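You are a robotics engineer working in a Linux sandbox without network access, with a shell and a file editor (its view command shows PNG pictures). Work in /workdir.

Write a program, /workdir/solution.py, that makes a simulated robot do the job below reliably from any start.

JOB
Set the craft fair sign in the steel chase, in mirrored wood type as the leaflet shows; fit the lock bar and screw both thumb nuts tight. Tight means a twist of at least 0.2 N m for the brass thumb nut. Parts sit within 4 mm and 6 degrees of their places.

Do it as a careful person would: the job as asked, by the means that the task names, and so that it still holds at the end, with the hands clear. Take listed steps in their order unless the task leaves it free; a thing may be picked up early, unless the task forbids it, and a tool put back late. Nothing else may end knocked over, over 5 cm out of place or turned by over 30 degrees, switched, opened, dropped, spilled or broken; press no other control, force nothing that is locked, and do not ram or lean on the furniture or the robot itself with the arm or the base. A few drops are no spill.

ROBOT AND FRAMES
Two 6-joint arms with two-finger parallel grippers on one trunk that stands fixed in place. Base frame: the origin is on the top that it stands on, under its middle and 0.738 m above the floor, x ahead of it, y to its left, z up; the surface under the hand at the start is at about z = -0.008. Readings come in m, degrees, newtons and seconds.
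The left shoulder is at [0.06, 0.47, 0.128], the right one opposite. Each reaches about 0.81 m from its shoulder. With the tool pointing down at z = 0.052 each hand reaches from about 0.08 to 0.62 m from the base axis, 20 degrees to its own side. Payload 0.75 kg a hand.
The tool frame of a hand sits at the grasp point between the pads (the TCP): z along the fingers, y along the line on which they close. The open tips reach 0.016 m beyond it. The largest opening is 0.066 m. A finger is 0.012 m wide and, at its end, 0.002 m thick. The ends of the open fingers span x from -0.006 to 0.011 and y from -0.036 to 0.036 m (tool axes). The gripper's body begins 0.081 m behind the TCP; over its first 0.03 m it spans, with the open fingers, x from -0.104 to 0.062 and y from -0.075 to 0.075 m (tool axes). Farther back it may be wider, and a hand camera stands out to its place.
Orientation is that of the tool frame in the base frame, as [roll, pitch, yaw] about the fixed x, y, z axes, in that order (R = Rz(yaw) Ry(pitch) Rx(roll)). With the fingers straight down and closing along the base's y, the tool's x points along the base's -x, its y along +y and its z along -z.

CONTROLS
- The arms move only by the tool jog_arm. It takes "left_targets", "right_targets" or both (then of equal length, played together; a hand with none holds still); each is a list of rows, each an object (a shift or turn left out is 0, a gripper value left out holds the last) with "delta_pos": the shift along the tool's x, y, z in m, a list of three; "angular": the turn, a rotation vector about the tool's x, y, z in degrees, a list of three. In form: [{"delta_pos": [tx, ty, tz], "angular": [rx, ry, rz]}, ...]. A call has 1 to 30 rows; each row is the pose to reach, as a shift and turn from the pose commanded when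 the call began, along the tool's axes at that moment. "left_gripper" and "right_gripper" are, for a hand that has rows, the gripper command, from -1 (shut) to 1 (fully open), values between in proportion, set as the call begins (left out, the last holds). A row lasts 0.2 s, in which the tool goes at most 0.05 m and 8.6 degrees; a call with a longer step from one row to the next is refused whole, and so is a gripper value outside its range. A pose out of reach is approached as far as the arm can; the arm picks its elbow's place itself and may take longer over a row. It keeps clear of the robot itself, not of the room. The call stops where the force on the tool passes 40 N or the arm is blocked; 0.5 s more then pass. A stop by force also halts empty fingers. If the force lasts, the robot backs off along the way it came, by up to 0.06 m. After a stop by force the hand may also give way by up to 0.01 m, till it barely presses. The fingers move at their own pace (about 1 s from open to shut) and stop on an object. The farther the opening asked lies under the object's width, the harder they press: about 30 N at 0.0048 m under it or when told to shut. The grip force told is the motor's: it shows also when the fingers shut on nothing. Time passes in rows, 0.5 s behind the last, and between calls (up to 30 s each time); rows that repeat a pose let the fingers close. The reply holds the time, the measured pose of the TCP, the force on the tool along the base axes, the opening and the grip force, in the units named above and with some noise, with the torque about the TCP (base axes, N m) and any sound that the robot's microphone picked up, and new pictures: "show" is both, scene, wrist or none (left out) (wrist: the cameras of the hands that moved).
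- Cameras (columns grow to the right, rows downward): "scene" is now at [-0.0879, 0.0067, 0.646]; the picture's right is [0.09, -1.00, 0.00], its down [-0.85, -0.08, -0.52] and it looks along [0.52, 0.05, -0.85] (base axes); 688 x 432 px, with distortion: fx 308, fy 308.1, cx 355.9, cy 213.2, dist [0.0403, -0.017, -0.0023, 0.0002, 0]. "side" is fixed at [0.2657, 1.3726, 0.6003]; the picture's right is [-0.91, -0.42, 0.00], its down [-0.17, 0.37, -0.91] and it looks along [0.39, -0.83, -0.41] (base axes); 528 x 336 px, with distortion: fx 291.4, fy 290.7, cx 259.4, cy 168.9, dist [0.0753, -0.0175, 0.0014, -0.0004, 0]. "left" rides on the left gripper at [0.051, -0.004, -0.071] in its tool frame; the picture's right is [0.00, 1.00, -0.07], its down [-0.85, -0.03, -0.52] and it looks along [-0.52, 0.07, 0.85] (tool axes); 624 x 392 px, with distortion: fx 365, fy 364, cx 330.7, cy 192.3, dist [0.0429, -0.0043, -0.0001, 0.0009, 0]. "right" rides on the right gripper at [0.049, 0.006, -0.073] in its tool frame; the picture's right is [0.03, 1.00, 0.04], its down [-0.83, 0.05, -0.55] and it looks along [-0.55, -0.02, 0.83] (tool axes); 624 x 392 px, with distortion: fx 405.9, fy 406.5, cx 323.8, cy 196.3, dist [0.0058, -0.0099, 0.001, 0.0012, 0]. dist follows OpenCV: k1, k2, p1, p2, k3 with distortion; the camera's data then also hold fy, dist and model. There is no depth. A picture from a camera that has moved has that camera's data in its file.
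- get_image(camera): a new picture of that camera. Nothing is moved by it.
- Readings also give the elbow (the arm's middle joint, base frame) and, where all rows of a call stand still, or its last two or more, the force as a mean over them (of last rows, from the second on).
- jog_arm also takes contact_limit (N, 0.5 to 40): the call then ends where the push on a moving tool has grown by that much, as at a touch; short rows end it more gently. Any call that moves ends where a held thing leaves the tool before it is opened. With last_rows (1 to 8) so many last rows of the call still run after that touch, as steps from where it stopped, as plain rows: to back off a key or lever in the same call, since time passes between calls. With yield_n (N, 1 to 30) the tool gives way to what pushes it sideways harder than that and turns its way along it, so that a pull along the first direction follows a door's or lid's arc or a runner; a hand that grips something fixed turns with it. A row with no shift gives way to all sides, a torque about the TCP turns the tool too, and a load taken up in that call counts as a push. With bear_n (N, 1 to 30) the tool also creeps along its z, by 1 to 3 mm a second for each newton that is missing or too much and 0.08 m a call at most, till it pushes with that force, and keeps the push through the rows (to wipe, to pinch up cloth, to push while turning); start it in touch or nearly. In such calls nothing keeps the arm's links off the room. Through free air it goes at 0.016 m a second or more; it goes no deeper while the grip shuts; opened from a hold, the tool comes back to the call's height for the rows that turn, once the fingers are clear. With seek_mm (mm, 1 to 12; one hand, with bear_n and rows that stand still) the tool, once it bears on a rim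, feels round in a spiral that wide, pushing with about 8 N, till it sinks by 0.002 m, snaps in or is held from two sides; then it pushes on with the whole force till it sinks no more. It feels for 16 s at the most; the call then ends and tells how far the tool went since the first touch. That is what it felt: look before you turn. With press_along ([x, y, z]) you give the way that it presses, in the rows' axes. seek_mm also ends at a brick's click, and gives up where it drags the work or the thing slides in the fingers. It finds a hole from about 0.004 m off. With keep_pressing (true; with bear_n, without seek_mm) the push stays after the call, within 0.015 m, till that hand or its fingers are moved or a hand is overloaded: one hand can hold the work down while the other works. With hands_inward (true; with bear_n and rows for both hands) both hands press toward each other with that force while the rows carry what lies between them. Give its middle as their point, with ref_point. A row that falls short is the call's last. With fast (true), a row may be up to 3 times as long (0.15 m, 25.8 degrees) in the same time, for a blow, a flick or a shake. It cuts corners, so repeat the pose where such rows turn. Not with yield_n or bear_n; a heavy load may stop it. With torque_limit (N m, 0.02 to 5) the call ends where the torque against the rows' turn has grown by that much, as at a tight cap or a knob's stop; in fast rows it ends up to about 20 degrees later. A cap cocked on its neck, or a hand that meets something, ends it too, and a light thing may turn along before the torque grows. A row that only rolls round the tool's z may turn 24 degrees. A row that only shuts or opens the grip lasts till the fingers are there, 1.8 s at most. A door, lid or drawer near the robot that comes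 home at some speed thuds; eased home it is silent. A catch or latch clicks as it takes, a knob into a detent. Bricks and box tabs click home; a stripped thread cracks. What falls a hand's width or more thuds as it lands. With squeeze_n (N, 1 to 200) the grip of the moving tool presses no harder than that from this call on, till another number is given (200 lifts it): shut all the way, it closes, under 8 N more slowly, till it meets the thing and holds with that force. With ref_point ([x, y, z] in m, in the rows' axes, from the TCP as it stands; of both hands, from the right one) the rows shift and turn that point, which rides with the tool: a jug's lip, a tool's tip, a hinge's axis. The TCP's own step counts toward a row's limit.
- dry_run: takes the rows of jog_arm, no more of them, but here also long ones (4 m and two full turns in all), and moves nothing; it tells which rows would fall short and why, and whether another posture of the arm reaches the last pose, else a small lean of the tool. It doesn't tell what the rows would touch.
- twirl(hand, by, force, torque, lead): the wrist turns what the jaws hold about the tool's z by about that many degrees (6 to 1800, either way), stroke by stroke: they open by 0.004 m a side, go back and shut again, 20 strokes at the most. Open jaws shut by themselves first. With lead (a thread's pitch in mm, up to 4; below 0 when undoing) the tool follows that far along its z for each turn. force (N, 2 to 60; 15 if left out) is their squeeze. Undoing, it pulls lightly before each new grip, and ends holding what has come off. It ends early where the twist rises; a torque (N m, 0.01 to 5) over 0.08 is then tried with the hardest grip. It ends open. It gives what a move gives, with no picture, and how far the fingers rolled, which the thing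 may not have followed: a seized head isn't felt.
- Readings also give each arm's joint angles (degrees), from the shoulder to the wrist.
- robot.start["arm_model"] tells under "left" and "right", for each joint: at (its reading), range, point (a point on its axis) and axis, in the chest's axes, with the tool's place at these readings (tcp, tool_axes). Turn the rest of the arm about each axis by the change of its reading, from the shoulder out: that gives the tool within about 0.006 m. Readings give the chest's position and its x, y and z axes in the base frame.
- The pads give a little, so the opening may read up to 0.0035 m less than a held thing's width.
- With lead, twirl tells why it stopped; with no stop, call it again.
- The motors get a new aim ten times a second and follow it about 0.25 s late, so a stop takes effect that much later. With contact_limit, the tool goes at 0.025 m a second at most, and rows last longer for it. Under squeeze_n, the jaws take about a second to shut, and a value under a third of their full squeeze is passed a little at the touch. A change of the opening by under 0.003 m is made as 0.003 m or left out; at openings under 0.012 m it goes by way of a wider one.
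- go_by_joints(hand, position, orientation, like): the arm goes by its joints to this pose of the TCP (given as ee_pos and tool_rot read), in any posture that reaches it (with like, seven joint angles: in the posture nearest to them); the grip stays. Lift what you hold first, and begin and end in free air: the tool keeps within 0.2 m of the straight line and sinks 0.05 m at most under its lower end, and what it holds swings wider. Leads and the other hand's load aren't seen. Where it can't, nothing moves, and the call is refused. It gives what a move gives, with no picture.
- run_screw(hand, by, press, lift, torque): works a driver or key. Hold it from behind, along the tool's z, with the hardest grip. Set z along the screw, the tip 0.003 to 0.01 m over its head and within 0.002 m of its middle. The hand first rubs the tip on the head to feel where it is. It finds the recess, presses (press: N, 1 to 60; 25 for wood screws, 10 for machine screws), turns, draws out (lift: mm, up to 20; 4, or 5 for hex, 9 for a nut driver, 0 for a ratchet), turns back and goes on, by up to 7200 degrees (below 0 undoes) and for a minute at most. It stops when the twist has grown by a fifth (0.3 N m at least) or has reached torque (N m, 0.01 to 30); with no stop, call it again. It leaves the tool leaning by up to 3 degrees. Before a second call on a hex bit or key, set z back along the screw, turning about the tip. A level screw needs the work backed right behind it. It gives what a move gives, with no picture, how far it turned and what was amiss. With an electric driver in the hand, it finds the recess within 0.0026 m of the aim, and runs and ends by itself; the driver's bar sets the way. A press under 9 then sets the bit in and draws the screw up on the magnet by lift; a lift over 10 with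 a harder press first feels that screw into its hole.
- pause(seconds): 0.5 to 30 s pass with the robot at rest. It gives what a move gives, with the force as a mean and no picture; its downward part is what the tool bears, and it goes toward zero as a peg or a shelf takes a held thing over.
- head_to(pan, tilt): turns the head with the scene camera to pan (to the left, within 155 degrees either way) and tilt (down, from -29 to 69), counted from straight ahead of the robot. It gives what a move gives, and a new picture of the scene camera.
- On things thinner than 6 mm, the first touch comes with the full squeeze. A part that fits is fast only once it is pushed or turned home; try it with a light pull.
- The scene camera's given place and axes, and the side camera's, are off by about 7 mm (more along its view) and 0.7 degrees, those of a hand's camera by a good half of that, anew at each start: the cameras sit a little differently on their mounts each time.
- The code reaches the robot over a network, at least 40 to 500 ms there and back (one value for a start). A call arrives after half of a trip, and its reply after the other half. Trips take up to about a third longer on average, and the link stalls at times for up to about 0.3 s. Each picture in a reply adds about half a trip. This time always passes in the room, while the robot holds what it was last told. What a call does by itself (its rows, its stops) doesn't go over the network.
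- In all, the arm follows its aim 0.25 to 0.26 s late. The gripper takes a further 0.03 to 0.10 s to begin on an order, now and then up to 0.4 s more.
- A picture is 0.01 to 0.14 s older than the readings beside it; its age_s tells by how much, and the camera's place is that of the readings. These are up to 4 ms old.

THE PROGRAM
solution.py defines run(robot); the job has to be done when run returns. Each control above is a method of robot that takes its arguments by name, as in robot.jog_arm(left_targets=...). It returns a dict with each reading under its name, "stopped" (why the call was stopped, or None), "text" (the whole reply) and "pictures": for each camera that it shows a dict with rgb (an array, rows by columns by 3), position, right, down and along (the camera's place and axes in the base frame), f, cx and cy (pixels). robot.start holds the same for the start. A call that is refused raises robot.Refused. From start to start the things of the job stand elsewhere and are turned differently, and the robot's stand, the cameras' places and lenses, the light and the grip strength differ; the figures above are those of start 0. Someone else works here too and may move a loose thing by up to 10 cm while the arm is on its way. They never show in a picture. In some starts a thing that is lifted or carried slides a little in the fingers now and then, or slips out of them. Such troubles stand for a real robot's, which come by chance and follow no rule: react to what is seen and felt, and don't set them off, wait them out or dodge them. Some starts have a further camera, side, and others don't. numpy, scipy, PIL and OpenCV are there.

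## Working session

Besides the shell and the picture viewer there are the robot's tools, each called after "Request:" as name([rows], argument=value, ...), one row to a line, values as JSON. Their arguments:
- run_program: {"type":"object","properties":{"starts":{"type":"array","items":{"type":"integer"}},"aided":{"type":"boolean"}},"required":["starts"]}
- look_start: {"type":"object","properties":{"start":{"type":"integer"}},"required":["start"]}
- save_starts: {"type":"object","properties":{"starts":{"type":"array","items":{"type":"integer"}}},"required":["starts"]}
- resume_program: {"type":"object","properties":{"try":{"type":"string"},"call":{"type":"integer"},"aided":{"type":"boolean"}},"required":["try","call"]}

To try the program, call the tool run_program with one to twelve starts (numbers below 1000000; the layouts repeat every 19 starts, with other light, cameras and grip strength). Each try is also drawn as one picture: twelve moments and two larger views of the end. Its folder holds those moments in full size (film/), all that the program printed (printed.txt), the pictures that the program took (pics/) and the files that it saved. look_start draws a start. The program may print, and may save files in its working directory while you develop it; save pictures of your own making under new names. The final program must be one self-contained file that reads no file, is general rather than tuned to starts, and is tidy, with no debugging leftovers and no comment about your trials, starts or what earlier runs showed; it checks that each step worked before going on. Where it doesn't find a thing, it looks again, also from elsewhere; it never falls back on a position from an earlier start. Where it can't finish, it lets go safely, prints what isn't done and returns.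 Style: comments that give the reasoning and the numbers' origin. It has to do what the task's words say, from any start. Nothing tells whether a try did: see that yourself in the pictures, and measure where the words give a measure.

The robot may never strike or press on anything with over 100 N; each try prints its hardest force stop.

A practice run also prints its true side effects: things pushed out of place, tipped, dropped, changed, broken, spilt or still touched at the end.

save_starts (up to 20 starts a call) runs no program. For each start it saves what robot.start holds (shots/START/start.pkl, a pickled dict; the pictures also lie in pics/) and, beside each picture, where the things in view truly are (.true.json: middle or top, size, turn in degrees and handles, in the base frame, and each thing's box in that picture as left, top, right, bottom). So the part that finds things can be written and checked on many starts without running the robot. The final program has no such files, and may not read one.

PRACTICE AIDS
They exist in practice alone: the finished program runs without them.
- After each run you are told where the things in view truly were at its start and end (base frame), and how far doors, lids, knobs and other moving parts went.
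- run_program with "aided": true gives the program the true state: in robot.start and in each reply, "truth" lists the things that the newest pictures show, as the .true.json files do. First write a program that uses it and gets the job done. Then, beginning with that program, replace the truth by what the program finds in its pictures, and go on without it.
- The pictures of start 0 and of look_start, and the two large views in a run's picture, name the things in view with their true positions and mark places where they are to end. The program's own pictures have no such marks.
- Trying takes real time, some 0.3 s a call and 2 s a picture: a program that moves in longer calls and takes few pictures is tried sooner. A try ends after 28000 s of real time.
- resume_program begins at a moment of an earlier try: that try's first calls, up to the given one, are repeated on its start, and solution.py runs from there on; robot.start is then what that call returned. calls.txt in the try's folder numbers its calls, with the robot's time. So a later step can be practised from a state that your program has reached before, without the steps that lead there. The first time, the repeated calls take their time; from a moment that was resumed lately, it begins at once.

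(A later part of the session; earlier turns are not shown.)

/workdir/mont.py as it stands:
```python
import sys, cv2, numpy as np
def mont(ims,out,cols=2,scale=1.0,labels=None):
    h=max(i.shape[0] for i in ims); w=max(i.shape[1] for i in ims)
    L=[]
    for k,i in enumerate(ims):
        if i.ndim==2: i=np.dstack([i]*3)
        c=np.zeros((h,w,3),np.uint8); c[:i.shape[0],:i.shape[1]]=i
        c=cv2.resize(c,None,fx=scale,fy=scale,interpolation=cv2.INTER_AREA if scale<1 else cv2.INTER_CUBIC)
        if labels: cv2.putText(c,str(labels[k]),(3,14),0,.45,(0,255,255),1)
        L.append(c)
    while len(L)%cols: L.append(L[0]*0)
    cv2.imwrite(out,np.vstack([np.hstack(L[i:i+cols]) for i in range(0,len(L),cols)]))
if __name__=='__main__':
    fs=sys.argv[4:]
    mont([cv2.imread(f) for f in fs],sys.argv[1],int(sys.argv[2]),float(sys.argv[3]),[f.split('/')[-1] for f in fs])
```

View /workdir/runs/047_start760002/film.png

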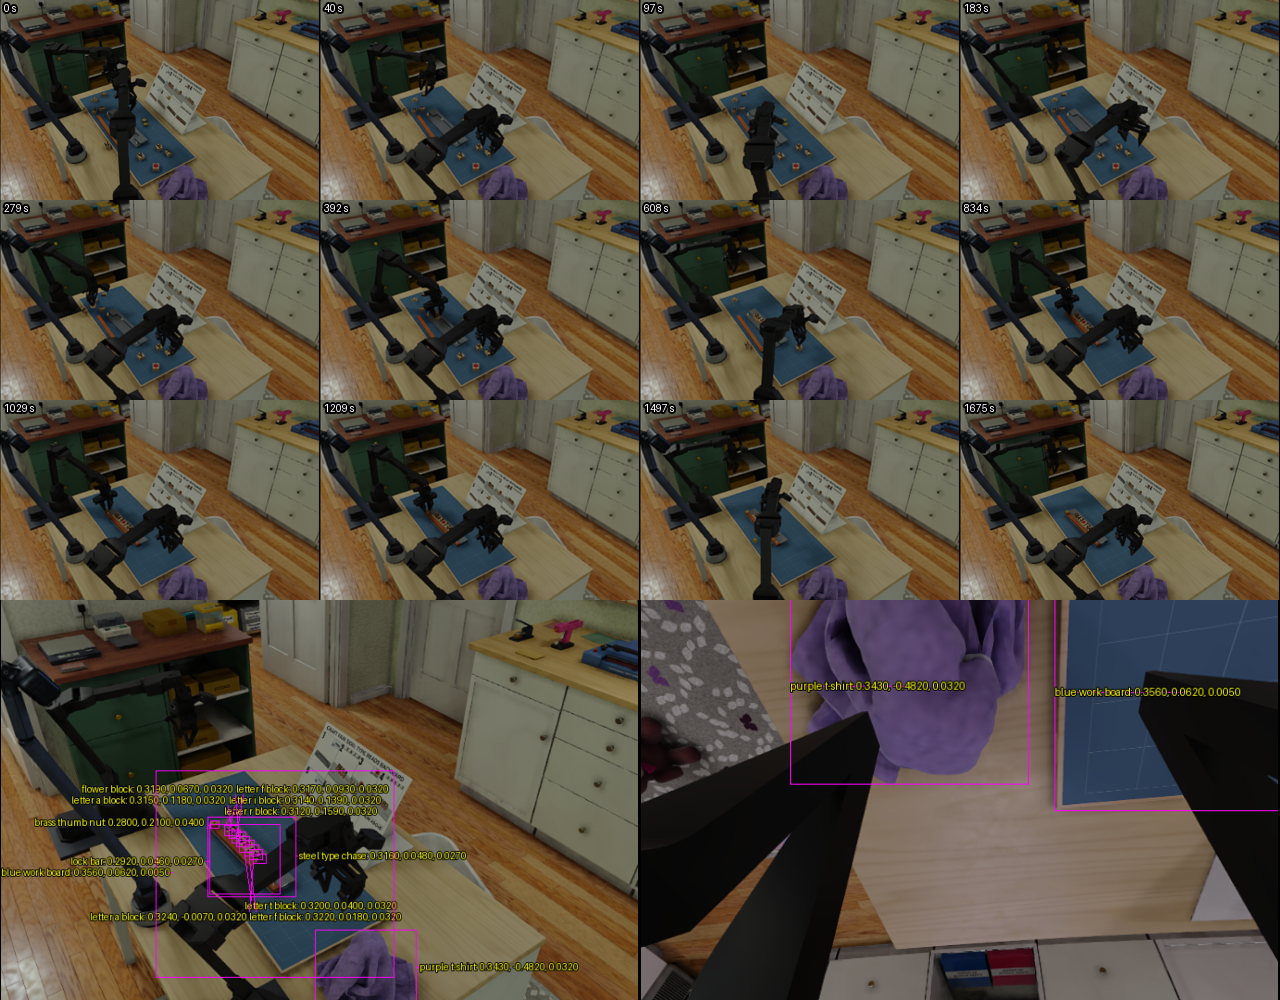

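View /workdir/runs/047_start760004/film.png

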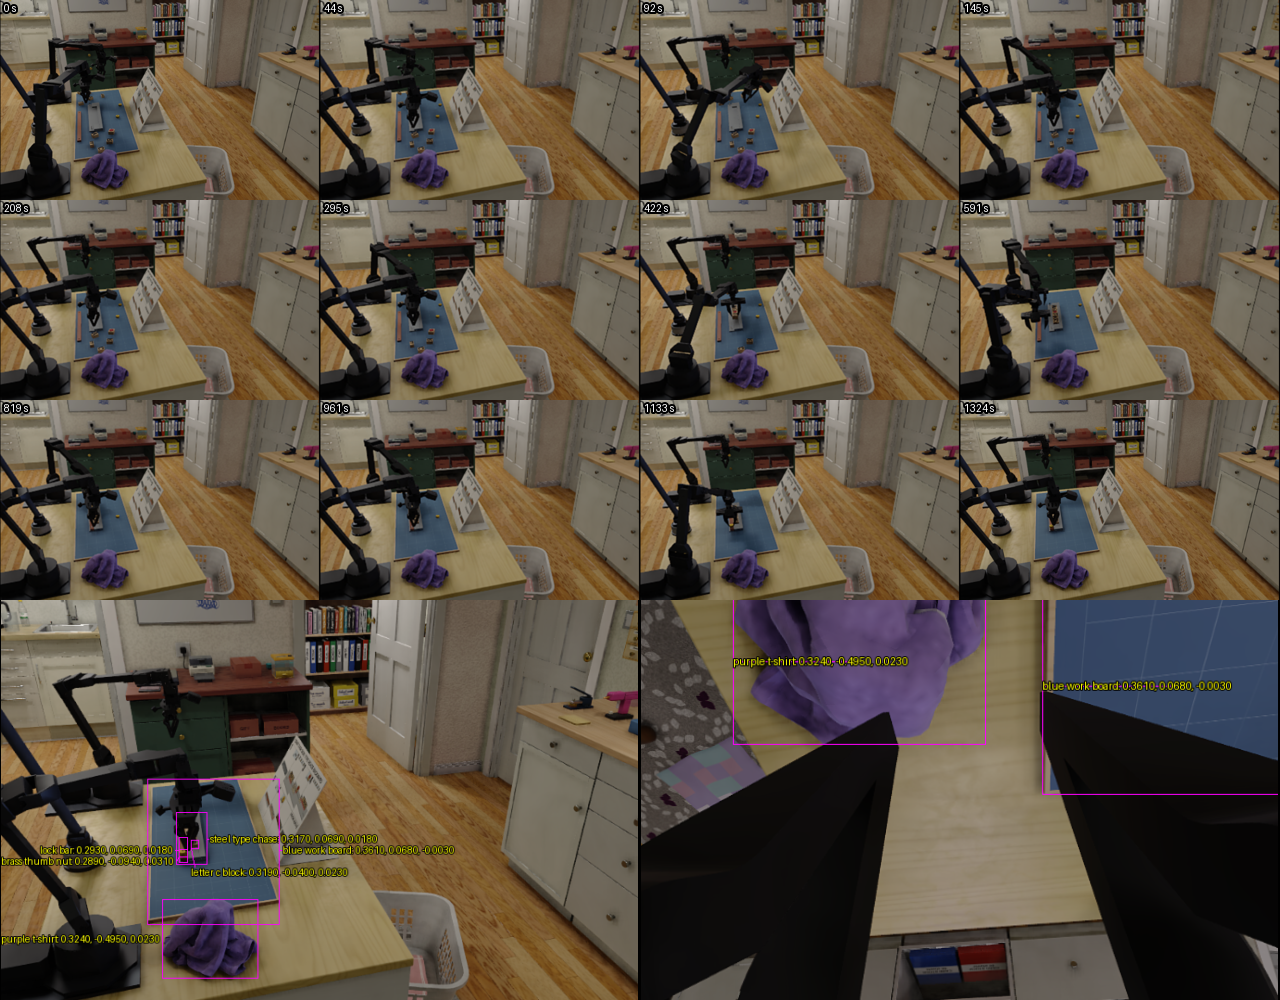

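```bash
cd /workdir && ls runs/047_start760002 runs/047_start760002/film; ls runs/047_start760002/pics | grep png | tail -150 | tr '\n' ' '; grep -v "jog_arm$" runs/047_start760002/calls.txt; cat dev/rec.py; cat dev/lib.py
```

```text
runs/047_start760002:
calls.txt
film
film.png
pics
printed.txt
solution.py

runs/047_start760002/film:
00_0s.png
01_40s.png
02_97s.png
03_183s.png
04_279s.png
05_392s.png
06_608s.png
07_834s.png
08_1029s.png
09_1209s.png
10_1497s.png
11_1675s.png
100_left.png 102_left.png 110_left.png 117_left.png 119_left.png 121_left.png 123_left.png 126_left.png 128_left.png 130_left.png 132_left.png 134_left.png 137_left.png 139_left.png 145_left.png 150_left.png 152_left.png 160_left.png 167_left.png 171_right.png 179_right.png 186_right.png 190_left.png 198_left.png 205_left.png 209_right.png 216_right.png 222_right.png 225_left.png 232_left.png 238_left.png 242_right.png 248_right.png 254_right.png 257_right.png 263_right.png 269_right.png 271_right.png 278_right.png 284_right.png 288_left.png 294_left.png 301_left.png 306_right.png 313_right.png 315_right.png 322_right.png 325_right.png 327_right.png 329_right.png 335_left.png 336_right.png 342_left.png 343_right.png 345_left.png 346_right.png 353_left.png 354_right.png 360_left.png 371_right.png 381_left.png 390_left.png 392_left.png 394_left.png 396_left.png 398_left.png 400_left.png 404_left.png 406_left.png 408_left.png 410_left.png 412_left.png 418_right.png 420_right.png 428_right.png 432_right.png 436_left.png 443_left.png 446_left.png 450_left.png 453_left.png 455_left.png 457_left.png 465_left.png 473_left.png 482_left.png 490_left.png 498_left.png 511_left.png 518_left.png 525_left.png 532_left.png 546_left.png 559_left.png 575_left.png 577_left.png 579_left.png 581_left.png 583_left.png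 585_left.png 588_left.png 590_left.png 596_left.png 600_left.png 603_left.png 605_left.png 607_left.png 612_right.png 616_left.png 618_left.png 620_left.png 622_left.png 624_left.png 627_left.png 629_left.png 631_left.png 633_left.png 636_left.png 638_left.png 641_left.png 644_right.png 647_right.png 649_right.png 651_right.png 653_right.png 655_right.png 657_right.png 659_right.png 661_right.png 664_left.png 666_left.png 668_left.png 670_left.png 672_left.png 675_left.png 678_left.png 680_left.png 682_left.png 685_left.png 687_left.png 690_left.png 693_right.png 695_right.png 697_right.png 699_right.png 701_right.png 703_right.png 705_right.png 708_right.png 710_right.png 1 1.4 s go_by_joints
2 3.1 s go_by_joints
341 889.4 s go_by_joints
367 956.9 s go_by_joints
519 1312.5 s go_by_joints
555 1408.9 s go_by_joints
# ---- development only: records every call for offline replay
import pickle as _pickle, traceback as _traceback, time as _time
np.set_printoptions(precision=2,suppress=True,linewidth=200)
_SHOP=[];_init=Shop.__init__
def _i2(s,r): _init(s,r);_SHOP[:]=[s]
Shop.__init__=_i2
def snapshot(shop):
    return ([(getattr(p.shape,'sign',p.shape.name),p.pose.copy(),p.scale,p.support) for p in shop.bench.parts],
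            [(a.locator.state.copy(),copy.copy(a.locator.covariance),a.locator.mount,a.locator.last_reading,a.locator.balance) for a in shop.arms],
            [(a.command,a.in_step,a in shop.parked) for a in shop.arms])
class Recorder:
    def __init__(s,robot):
        s.robot=robot;s.start=robot.start;s.Refused=robot.Refused;s.f=open('rec.pkl','wb');s.n=0;s.put('start',{},robot.start)
    def put(s,name,kw,r):
        if isinstance(r,dict):
            r=dict(r);r['pictures']={k:{**p,'rgb':cv2.imencode('.png',p['rgb'])[1]} for k,p in (r.get('pictures') or {}).items() if k in('left','right')}
            r['snap']=snapshot(_SHOP[0]) if _SHOP else None
        _pickle.dump((name,kw,r),s.f);s.f.flush()
    def __getattr__(s,name):
        def f(**kw):
            s.n+=1
            if s.n>globals().get('CALL_LIMIT',1100): raise _Enough
            try: r=getattr(s.robot,name)(**kw)
            except s.robot.Refused as e: s.put(name,kw,str(e));note('REFUSED',name,str(e)[:200]);raise
            s.put(name,kw,r);s.t=r.get('time',0)
            extra=[l for l in r['text'].split('\n') if not l.startswith(('time','left_','right_','chest','head pan','left joints','right joints','picture','image','stops so far'))]
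            if r.get('stopped') or extra: note('  >',name,' / '.join(extra)[:600] or r['stopped'])
            return r
        return f
class _Enough(BaseException): pass
_REC=[];_LOG=[]
def note(*a):
    _LOG[0].write(f'{_REC[0].n} '+' '.join('%.2f'%x if isinstance(x,float) else str(x) for x in a)+'\n');_LOG[0].flush()
def six(d): return np.round(np.r_[d[:3],d[3:6]/DEGREE],2)
def recorded(main):
    def run(robot):
        _REC[:]=[Recorder(robot)];_LOG[:]=[open('notes.txt','w')];t=_time.time()
        try: main(_REC[0])
        except _Enough: print('call limit')
        except Exception: note(_traceback.format_exc());raise
        finally:
            if _SHOP: _pickle.dump(snapshot(_SHOP[0]),open('last.pkl','wb'))
            note('end: sim',_REC[0].__dict__.get('t'),'real',_time.time()-t,'cpu',_time.process_time())
    return run
def restore(shop,snap,cmds=None):
    b=shop.bench
    for k,pose,sc,su in snap[0]:
        b.parts.append(Part({'chase':CHASE,'lock bar':BAR,'thumb nut':NUT,**BLOCKS}[k],pose.copy(),sc,su))
    for a,l in zip(shop.arms,snap[1]): a.locator.state,a.locator.covariance,a.locator.mount,a.locator.last_reading,a.locator.balance=copy.deepcopy((*l,1)[:5]);a.locator.calibrated=True
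    for a,(c,i,p) in zip(shop.arms,cmds or snap[2]):
        a.command,a.in_step=c,i
        if p: shop.parked.add(a)
run=recorded(run)
import glob,pickle,time,sys,os
sys.path.insert(0,'/workdir')
for _f in sorted(glob.glob('/workdir/src/*.py')): exec(compile(open(_f).read(),_f,'exec'))
from mont import mont
from lay import things
np.set_printoptions(precision=2,suppress=True,linewidth=200)
SIDES={'left':1,'right':-1}
def rpose(r,h): return frame(Rotation.from_euler('xyz',r[h+'_tool_rot'],degrees=True).as_matrix(),1000*np.array(r[h+'_ee_pos']))
def truth_board(s):
    for k in (s%19,s%19+19,s%19+38):
        b=[t for t in things(k) if 'board' in t['name']]
        if b: b=b[0];return shift(*np.array([*b['centre'][:2],b['foot_top_z'][1]])*1000)@turn(Z,b['yaw']+90)
def oldviews(run,tags=('survey',)):
    st,log=pickle.load(open(f'/workdir/runs/{run}/log.pkl','rb')); out=[];L={}
    for h in SIDES:
        V=[]
        for l in log:
            if l['h']==h and l['r'].get('pictures') and h in l['r']['pictures'] and l['tag'] in set(tags)|{'survey'}:
                v=View(l['r']['pictures'][h],rpose(l['r'],h),1000*l['r'][h+'_width'],1);v.tag=l['tag'];v.h=h;v.truth=l['r'].get('truth',[]);V.append(v)
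        L[h]=Locator(Linkage(SIDES[h])); assert L[h].calibrate([v for v in V if v.tag=='survey'])
        for v in V:
            if v.tag!='survey': v.ok=L[h].locate(v)
        out+=V
    return out,L
def sixfmt(d): return np.round(np.r_[d[:3],d[3:6]/DEGREE],2)
def draw(v,P=(),k=1,gain=1.3,col=(0,0,255),im=None):
    if im is None: im=cv2.resize(np.clip(v.rgb*gain,0,255).astype(np.uint8)[...,::-1],None,fx=k,fy=k,interpolation=cv2.INTER_CUBIC)
    if len(P):
        for u in (v.project(np.array(P,float))+.5)*k:
            if 0<=u[0]<im.shape[1] and 0<=u[1]<im.shape[0]: im[int(u[1]),int(u[0])]=col
    return im
def crop(v,im,P,r,k=1):
    u=v.project(np.array(P,float))*k; return cv2.getRectSubPix(im,(2*r,2*r),(int(u[0])+.5,int(u[1])+.5))
OLD=[('005_start0',0),('005_start2',2),('005_start5',5),('008_start6',6),('008_start7',7),('008_start10',10),('008_start12',12),('008_start15',15),('008_start16',16)]
def yawof(p): return np.degrees(np.arctan2(p.pose[1,0],p.pose[0,0]))
def cached(run):
    f=f'/workdir/v/views_{run}.pkl'
    if not os.path.exists(f):
        V,L=oldviews(run,('tilted','oblique','close'))
        for v in V: v.__dict__.pop('tint',None)
        pickle.dump((V,L),open(f,'wb'))
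    return pickle.load(open(f,'rb'))
def tparts(s,T=None):
    I=inverse(truth_board(s)); b=np.degrees(np.arctan2(I[1,0],I[0,0]))
    return [(t['name'],carry(I,np.array(t['centre'])*1000),t['yaw']+b,t['tilt']) for t in (T or things(s)) if 'yaw' in t]
def six(d): return sixfmt(d)
def note(*a):
    if NOTES: print(*('%.2f'%x if isinstance(x,float) else x for x in a))
NOTES=True
def records(run):
    out=[];f=open(glob.glob(f'/workdir/runs/{run}/rec.pkl')[0],'rb')
    while True:
        try: out.append(pickle.load(f))
        except (EOFError,pickle.UnpicklingError): return out
def decode(r): return {**r,'pictures':{k:{**p,'rgb':cv2.imdecode(p['rgb'],1)} for k,p in r['pictures'].items()}}
class Halt(BaseException): pass
class Replay:
    class Refused(Exception): pass
    def __init__(s,R,stop): s.R=R;s.n=0;s.stop=stop;s.start=decode(R[0][2])
    def __getattr__(s,name):
        def f(**kw):
            s.n+=1
            if s.n>s.stop or s.n>=len(s.R): raise Halt
            n,k,r=s.R[s.n]
            if n!=name or set(k)!=set(kw): print('diverged at',s.n);raise Halt
            if isinstance(r,str): raise s.Refused(r)
            return decode(r)
        return f
_src=open('/workdir/dev/rec.py').read();exec(_src[_src.index('def restore'):_src.index('run=recorded(run)')])
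def replay(run):
    """at(n): the view of picture call n with the program's state before it (.shop, .bench)."""
    d=glob.glob(f'/workdir/runs/{run}')[0];R=records(run)
    def snap(n): return next((r['snap'] for _,_,r in R[n:] if isinstance(r,dict) and r['snap'] and r['snap'][0]),None) or pickle.load(open(d+'/last.pkl','rb'))
    def shop_at(n,k=None):
        shop=Shop(Replay(R,0));shop.rig.reply=R[n][2];restore(shop,snap(k or n));return shop
    def at(n,h=None):
        r=decode(R[n][2]);h=h or list(r['pictures'])[0];i=h=='right';sh=shop_at(n);v=View(r['pictures'][h],rpose(r,h),1000*r[h+'_width'],sh.arms[i].locator.balance)
        v.shop=sh;v.bench=v.shop.bench;v.arm=v.shop.arms[i];v.ok=v.arm.locator.locate(v);v.tool=v.arm.pose;v.h=h;v.n=n;v.truth=r.get('truth',[]);return v
    at.calls=[n for n,(_,_,r) in enumerate(R) if n and isinstance(r,dict) and r['pictures']];at.R=R;at.shop=shop_at;at.snap=snap
    return at
```

```bash
cd /workdir; P=runs/047_start760002/pics; python3 mont.py v/a.png 4 0.6 $P/581_left.png $P/583_left.png $P/585_left.png $P/588_left.png $P/590_left.png $P/596_left.png $P/600_left.png $P/603_left.png $P/605_left.png $P/607_left.png $P/612_right.png $P/616_left.png $P/618_left.png $P/620_left.png $P/622_left.png $P/624_left.png; P=runs/047_start760004/pics; python3 mont.py v/b.png 3 0.7 $(ls $P/*.png | tail -3); P=runs/047_start760002/pics; python3 mont.py v/c.png 5 0.5 $(for n in 381 390 392 394 396 398 400 404 406 408 410 412 418 420 428 432 436 443 446 450; do ls $P/${n}_*.png; done)
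```

```text
(no output)
```

View /workdir/v/a.png

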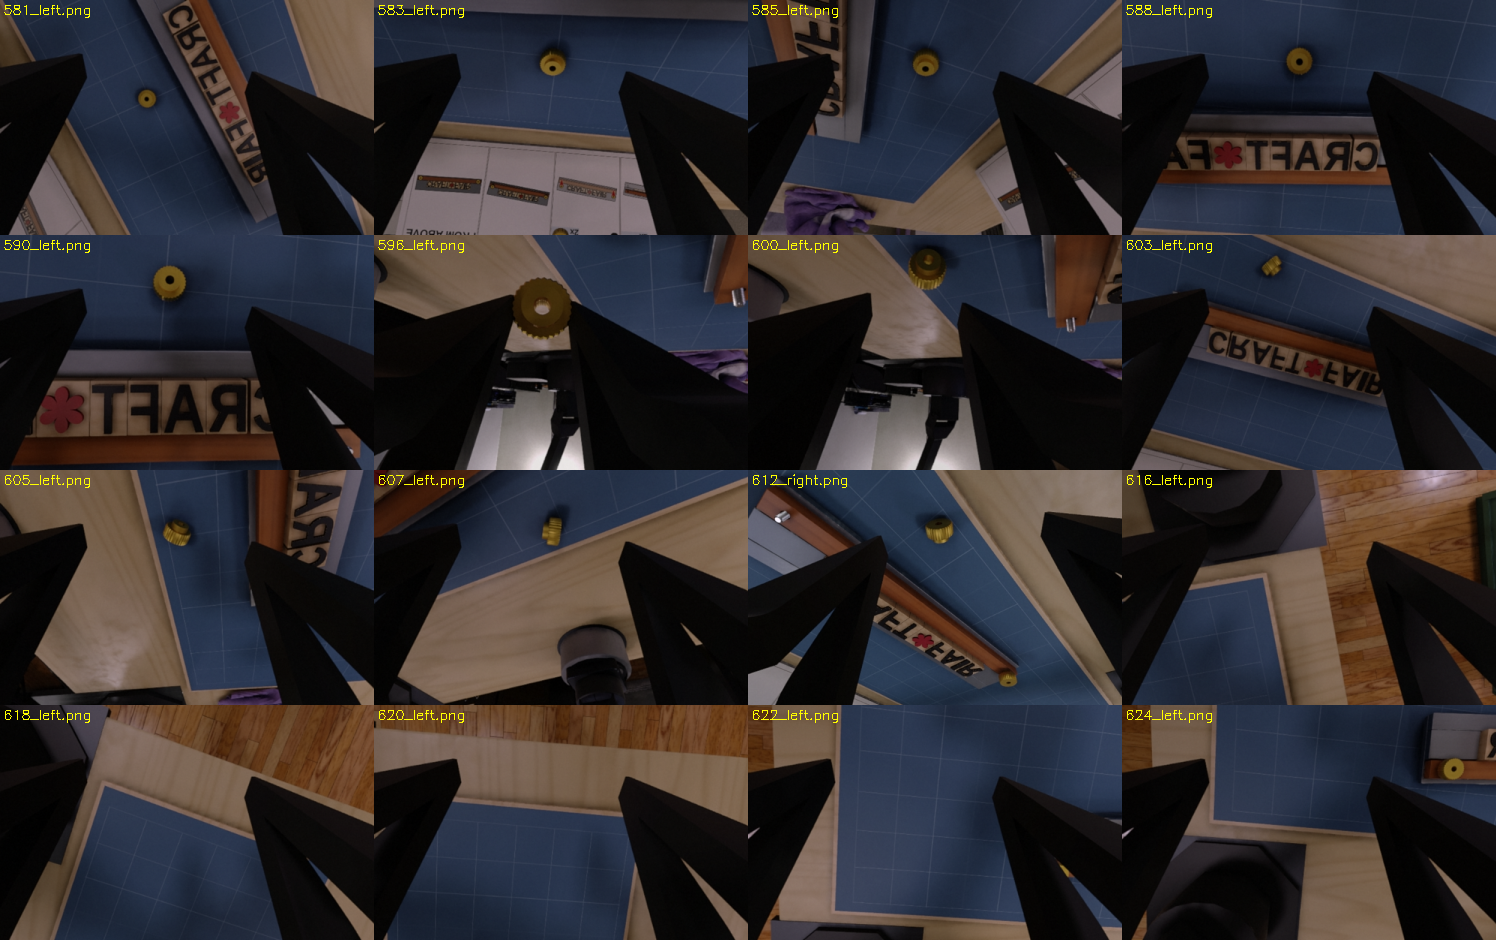

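View /workdir/v/b.png

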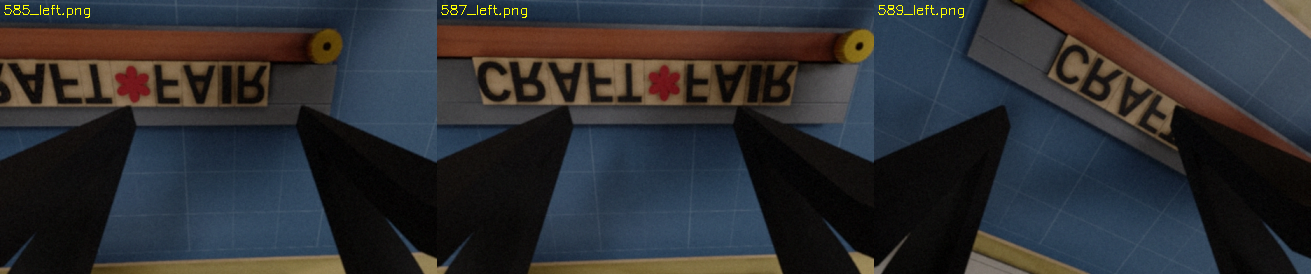

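View /workdir/v/c.png

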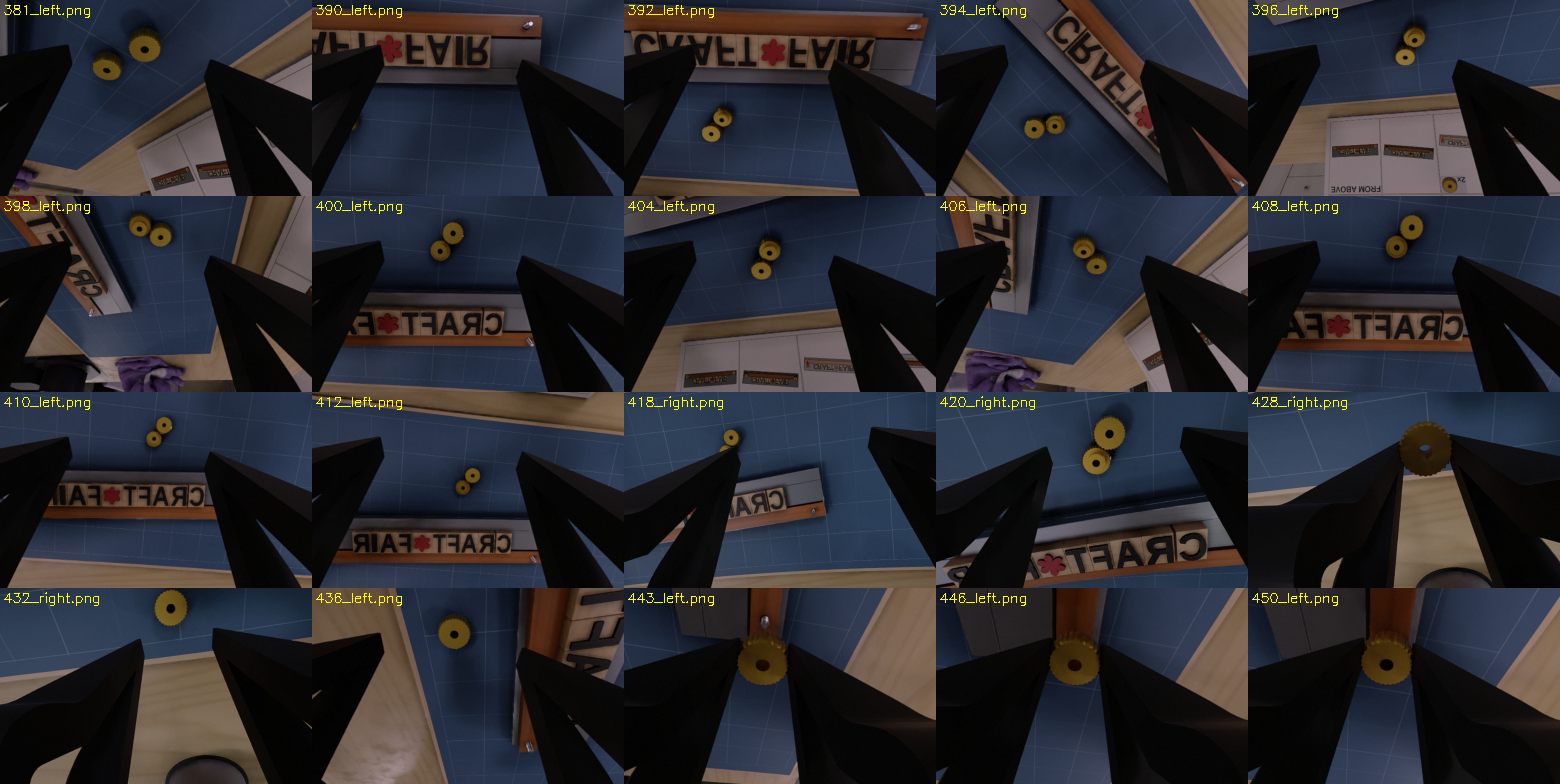

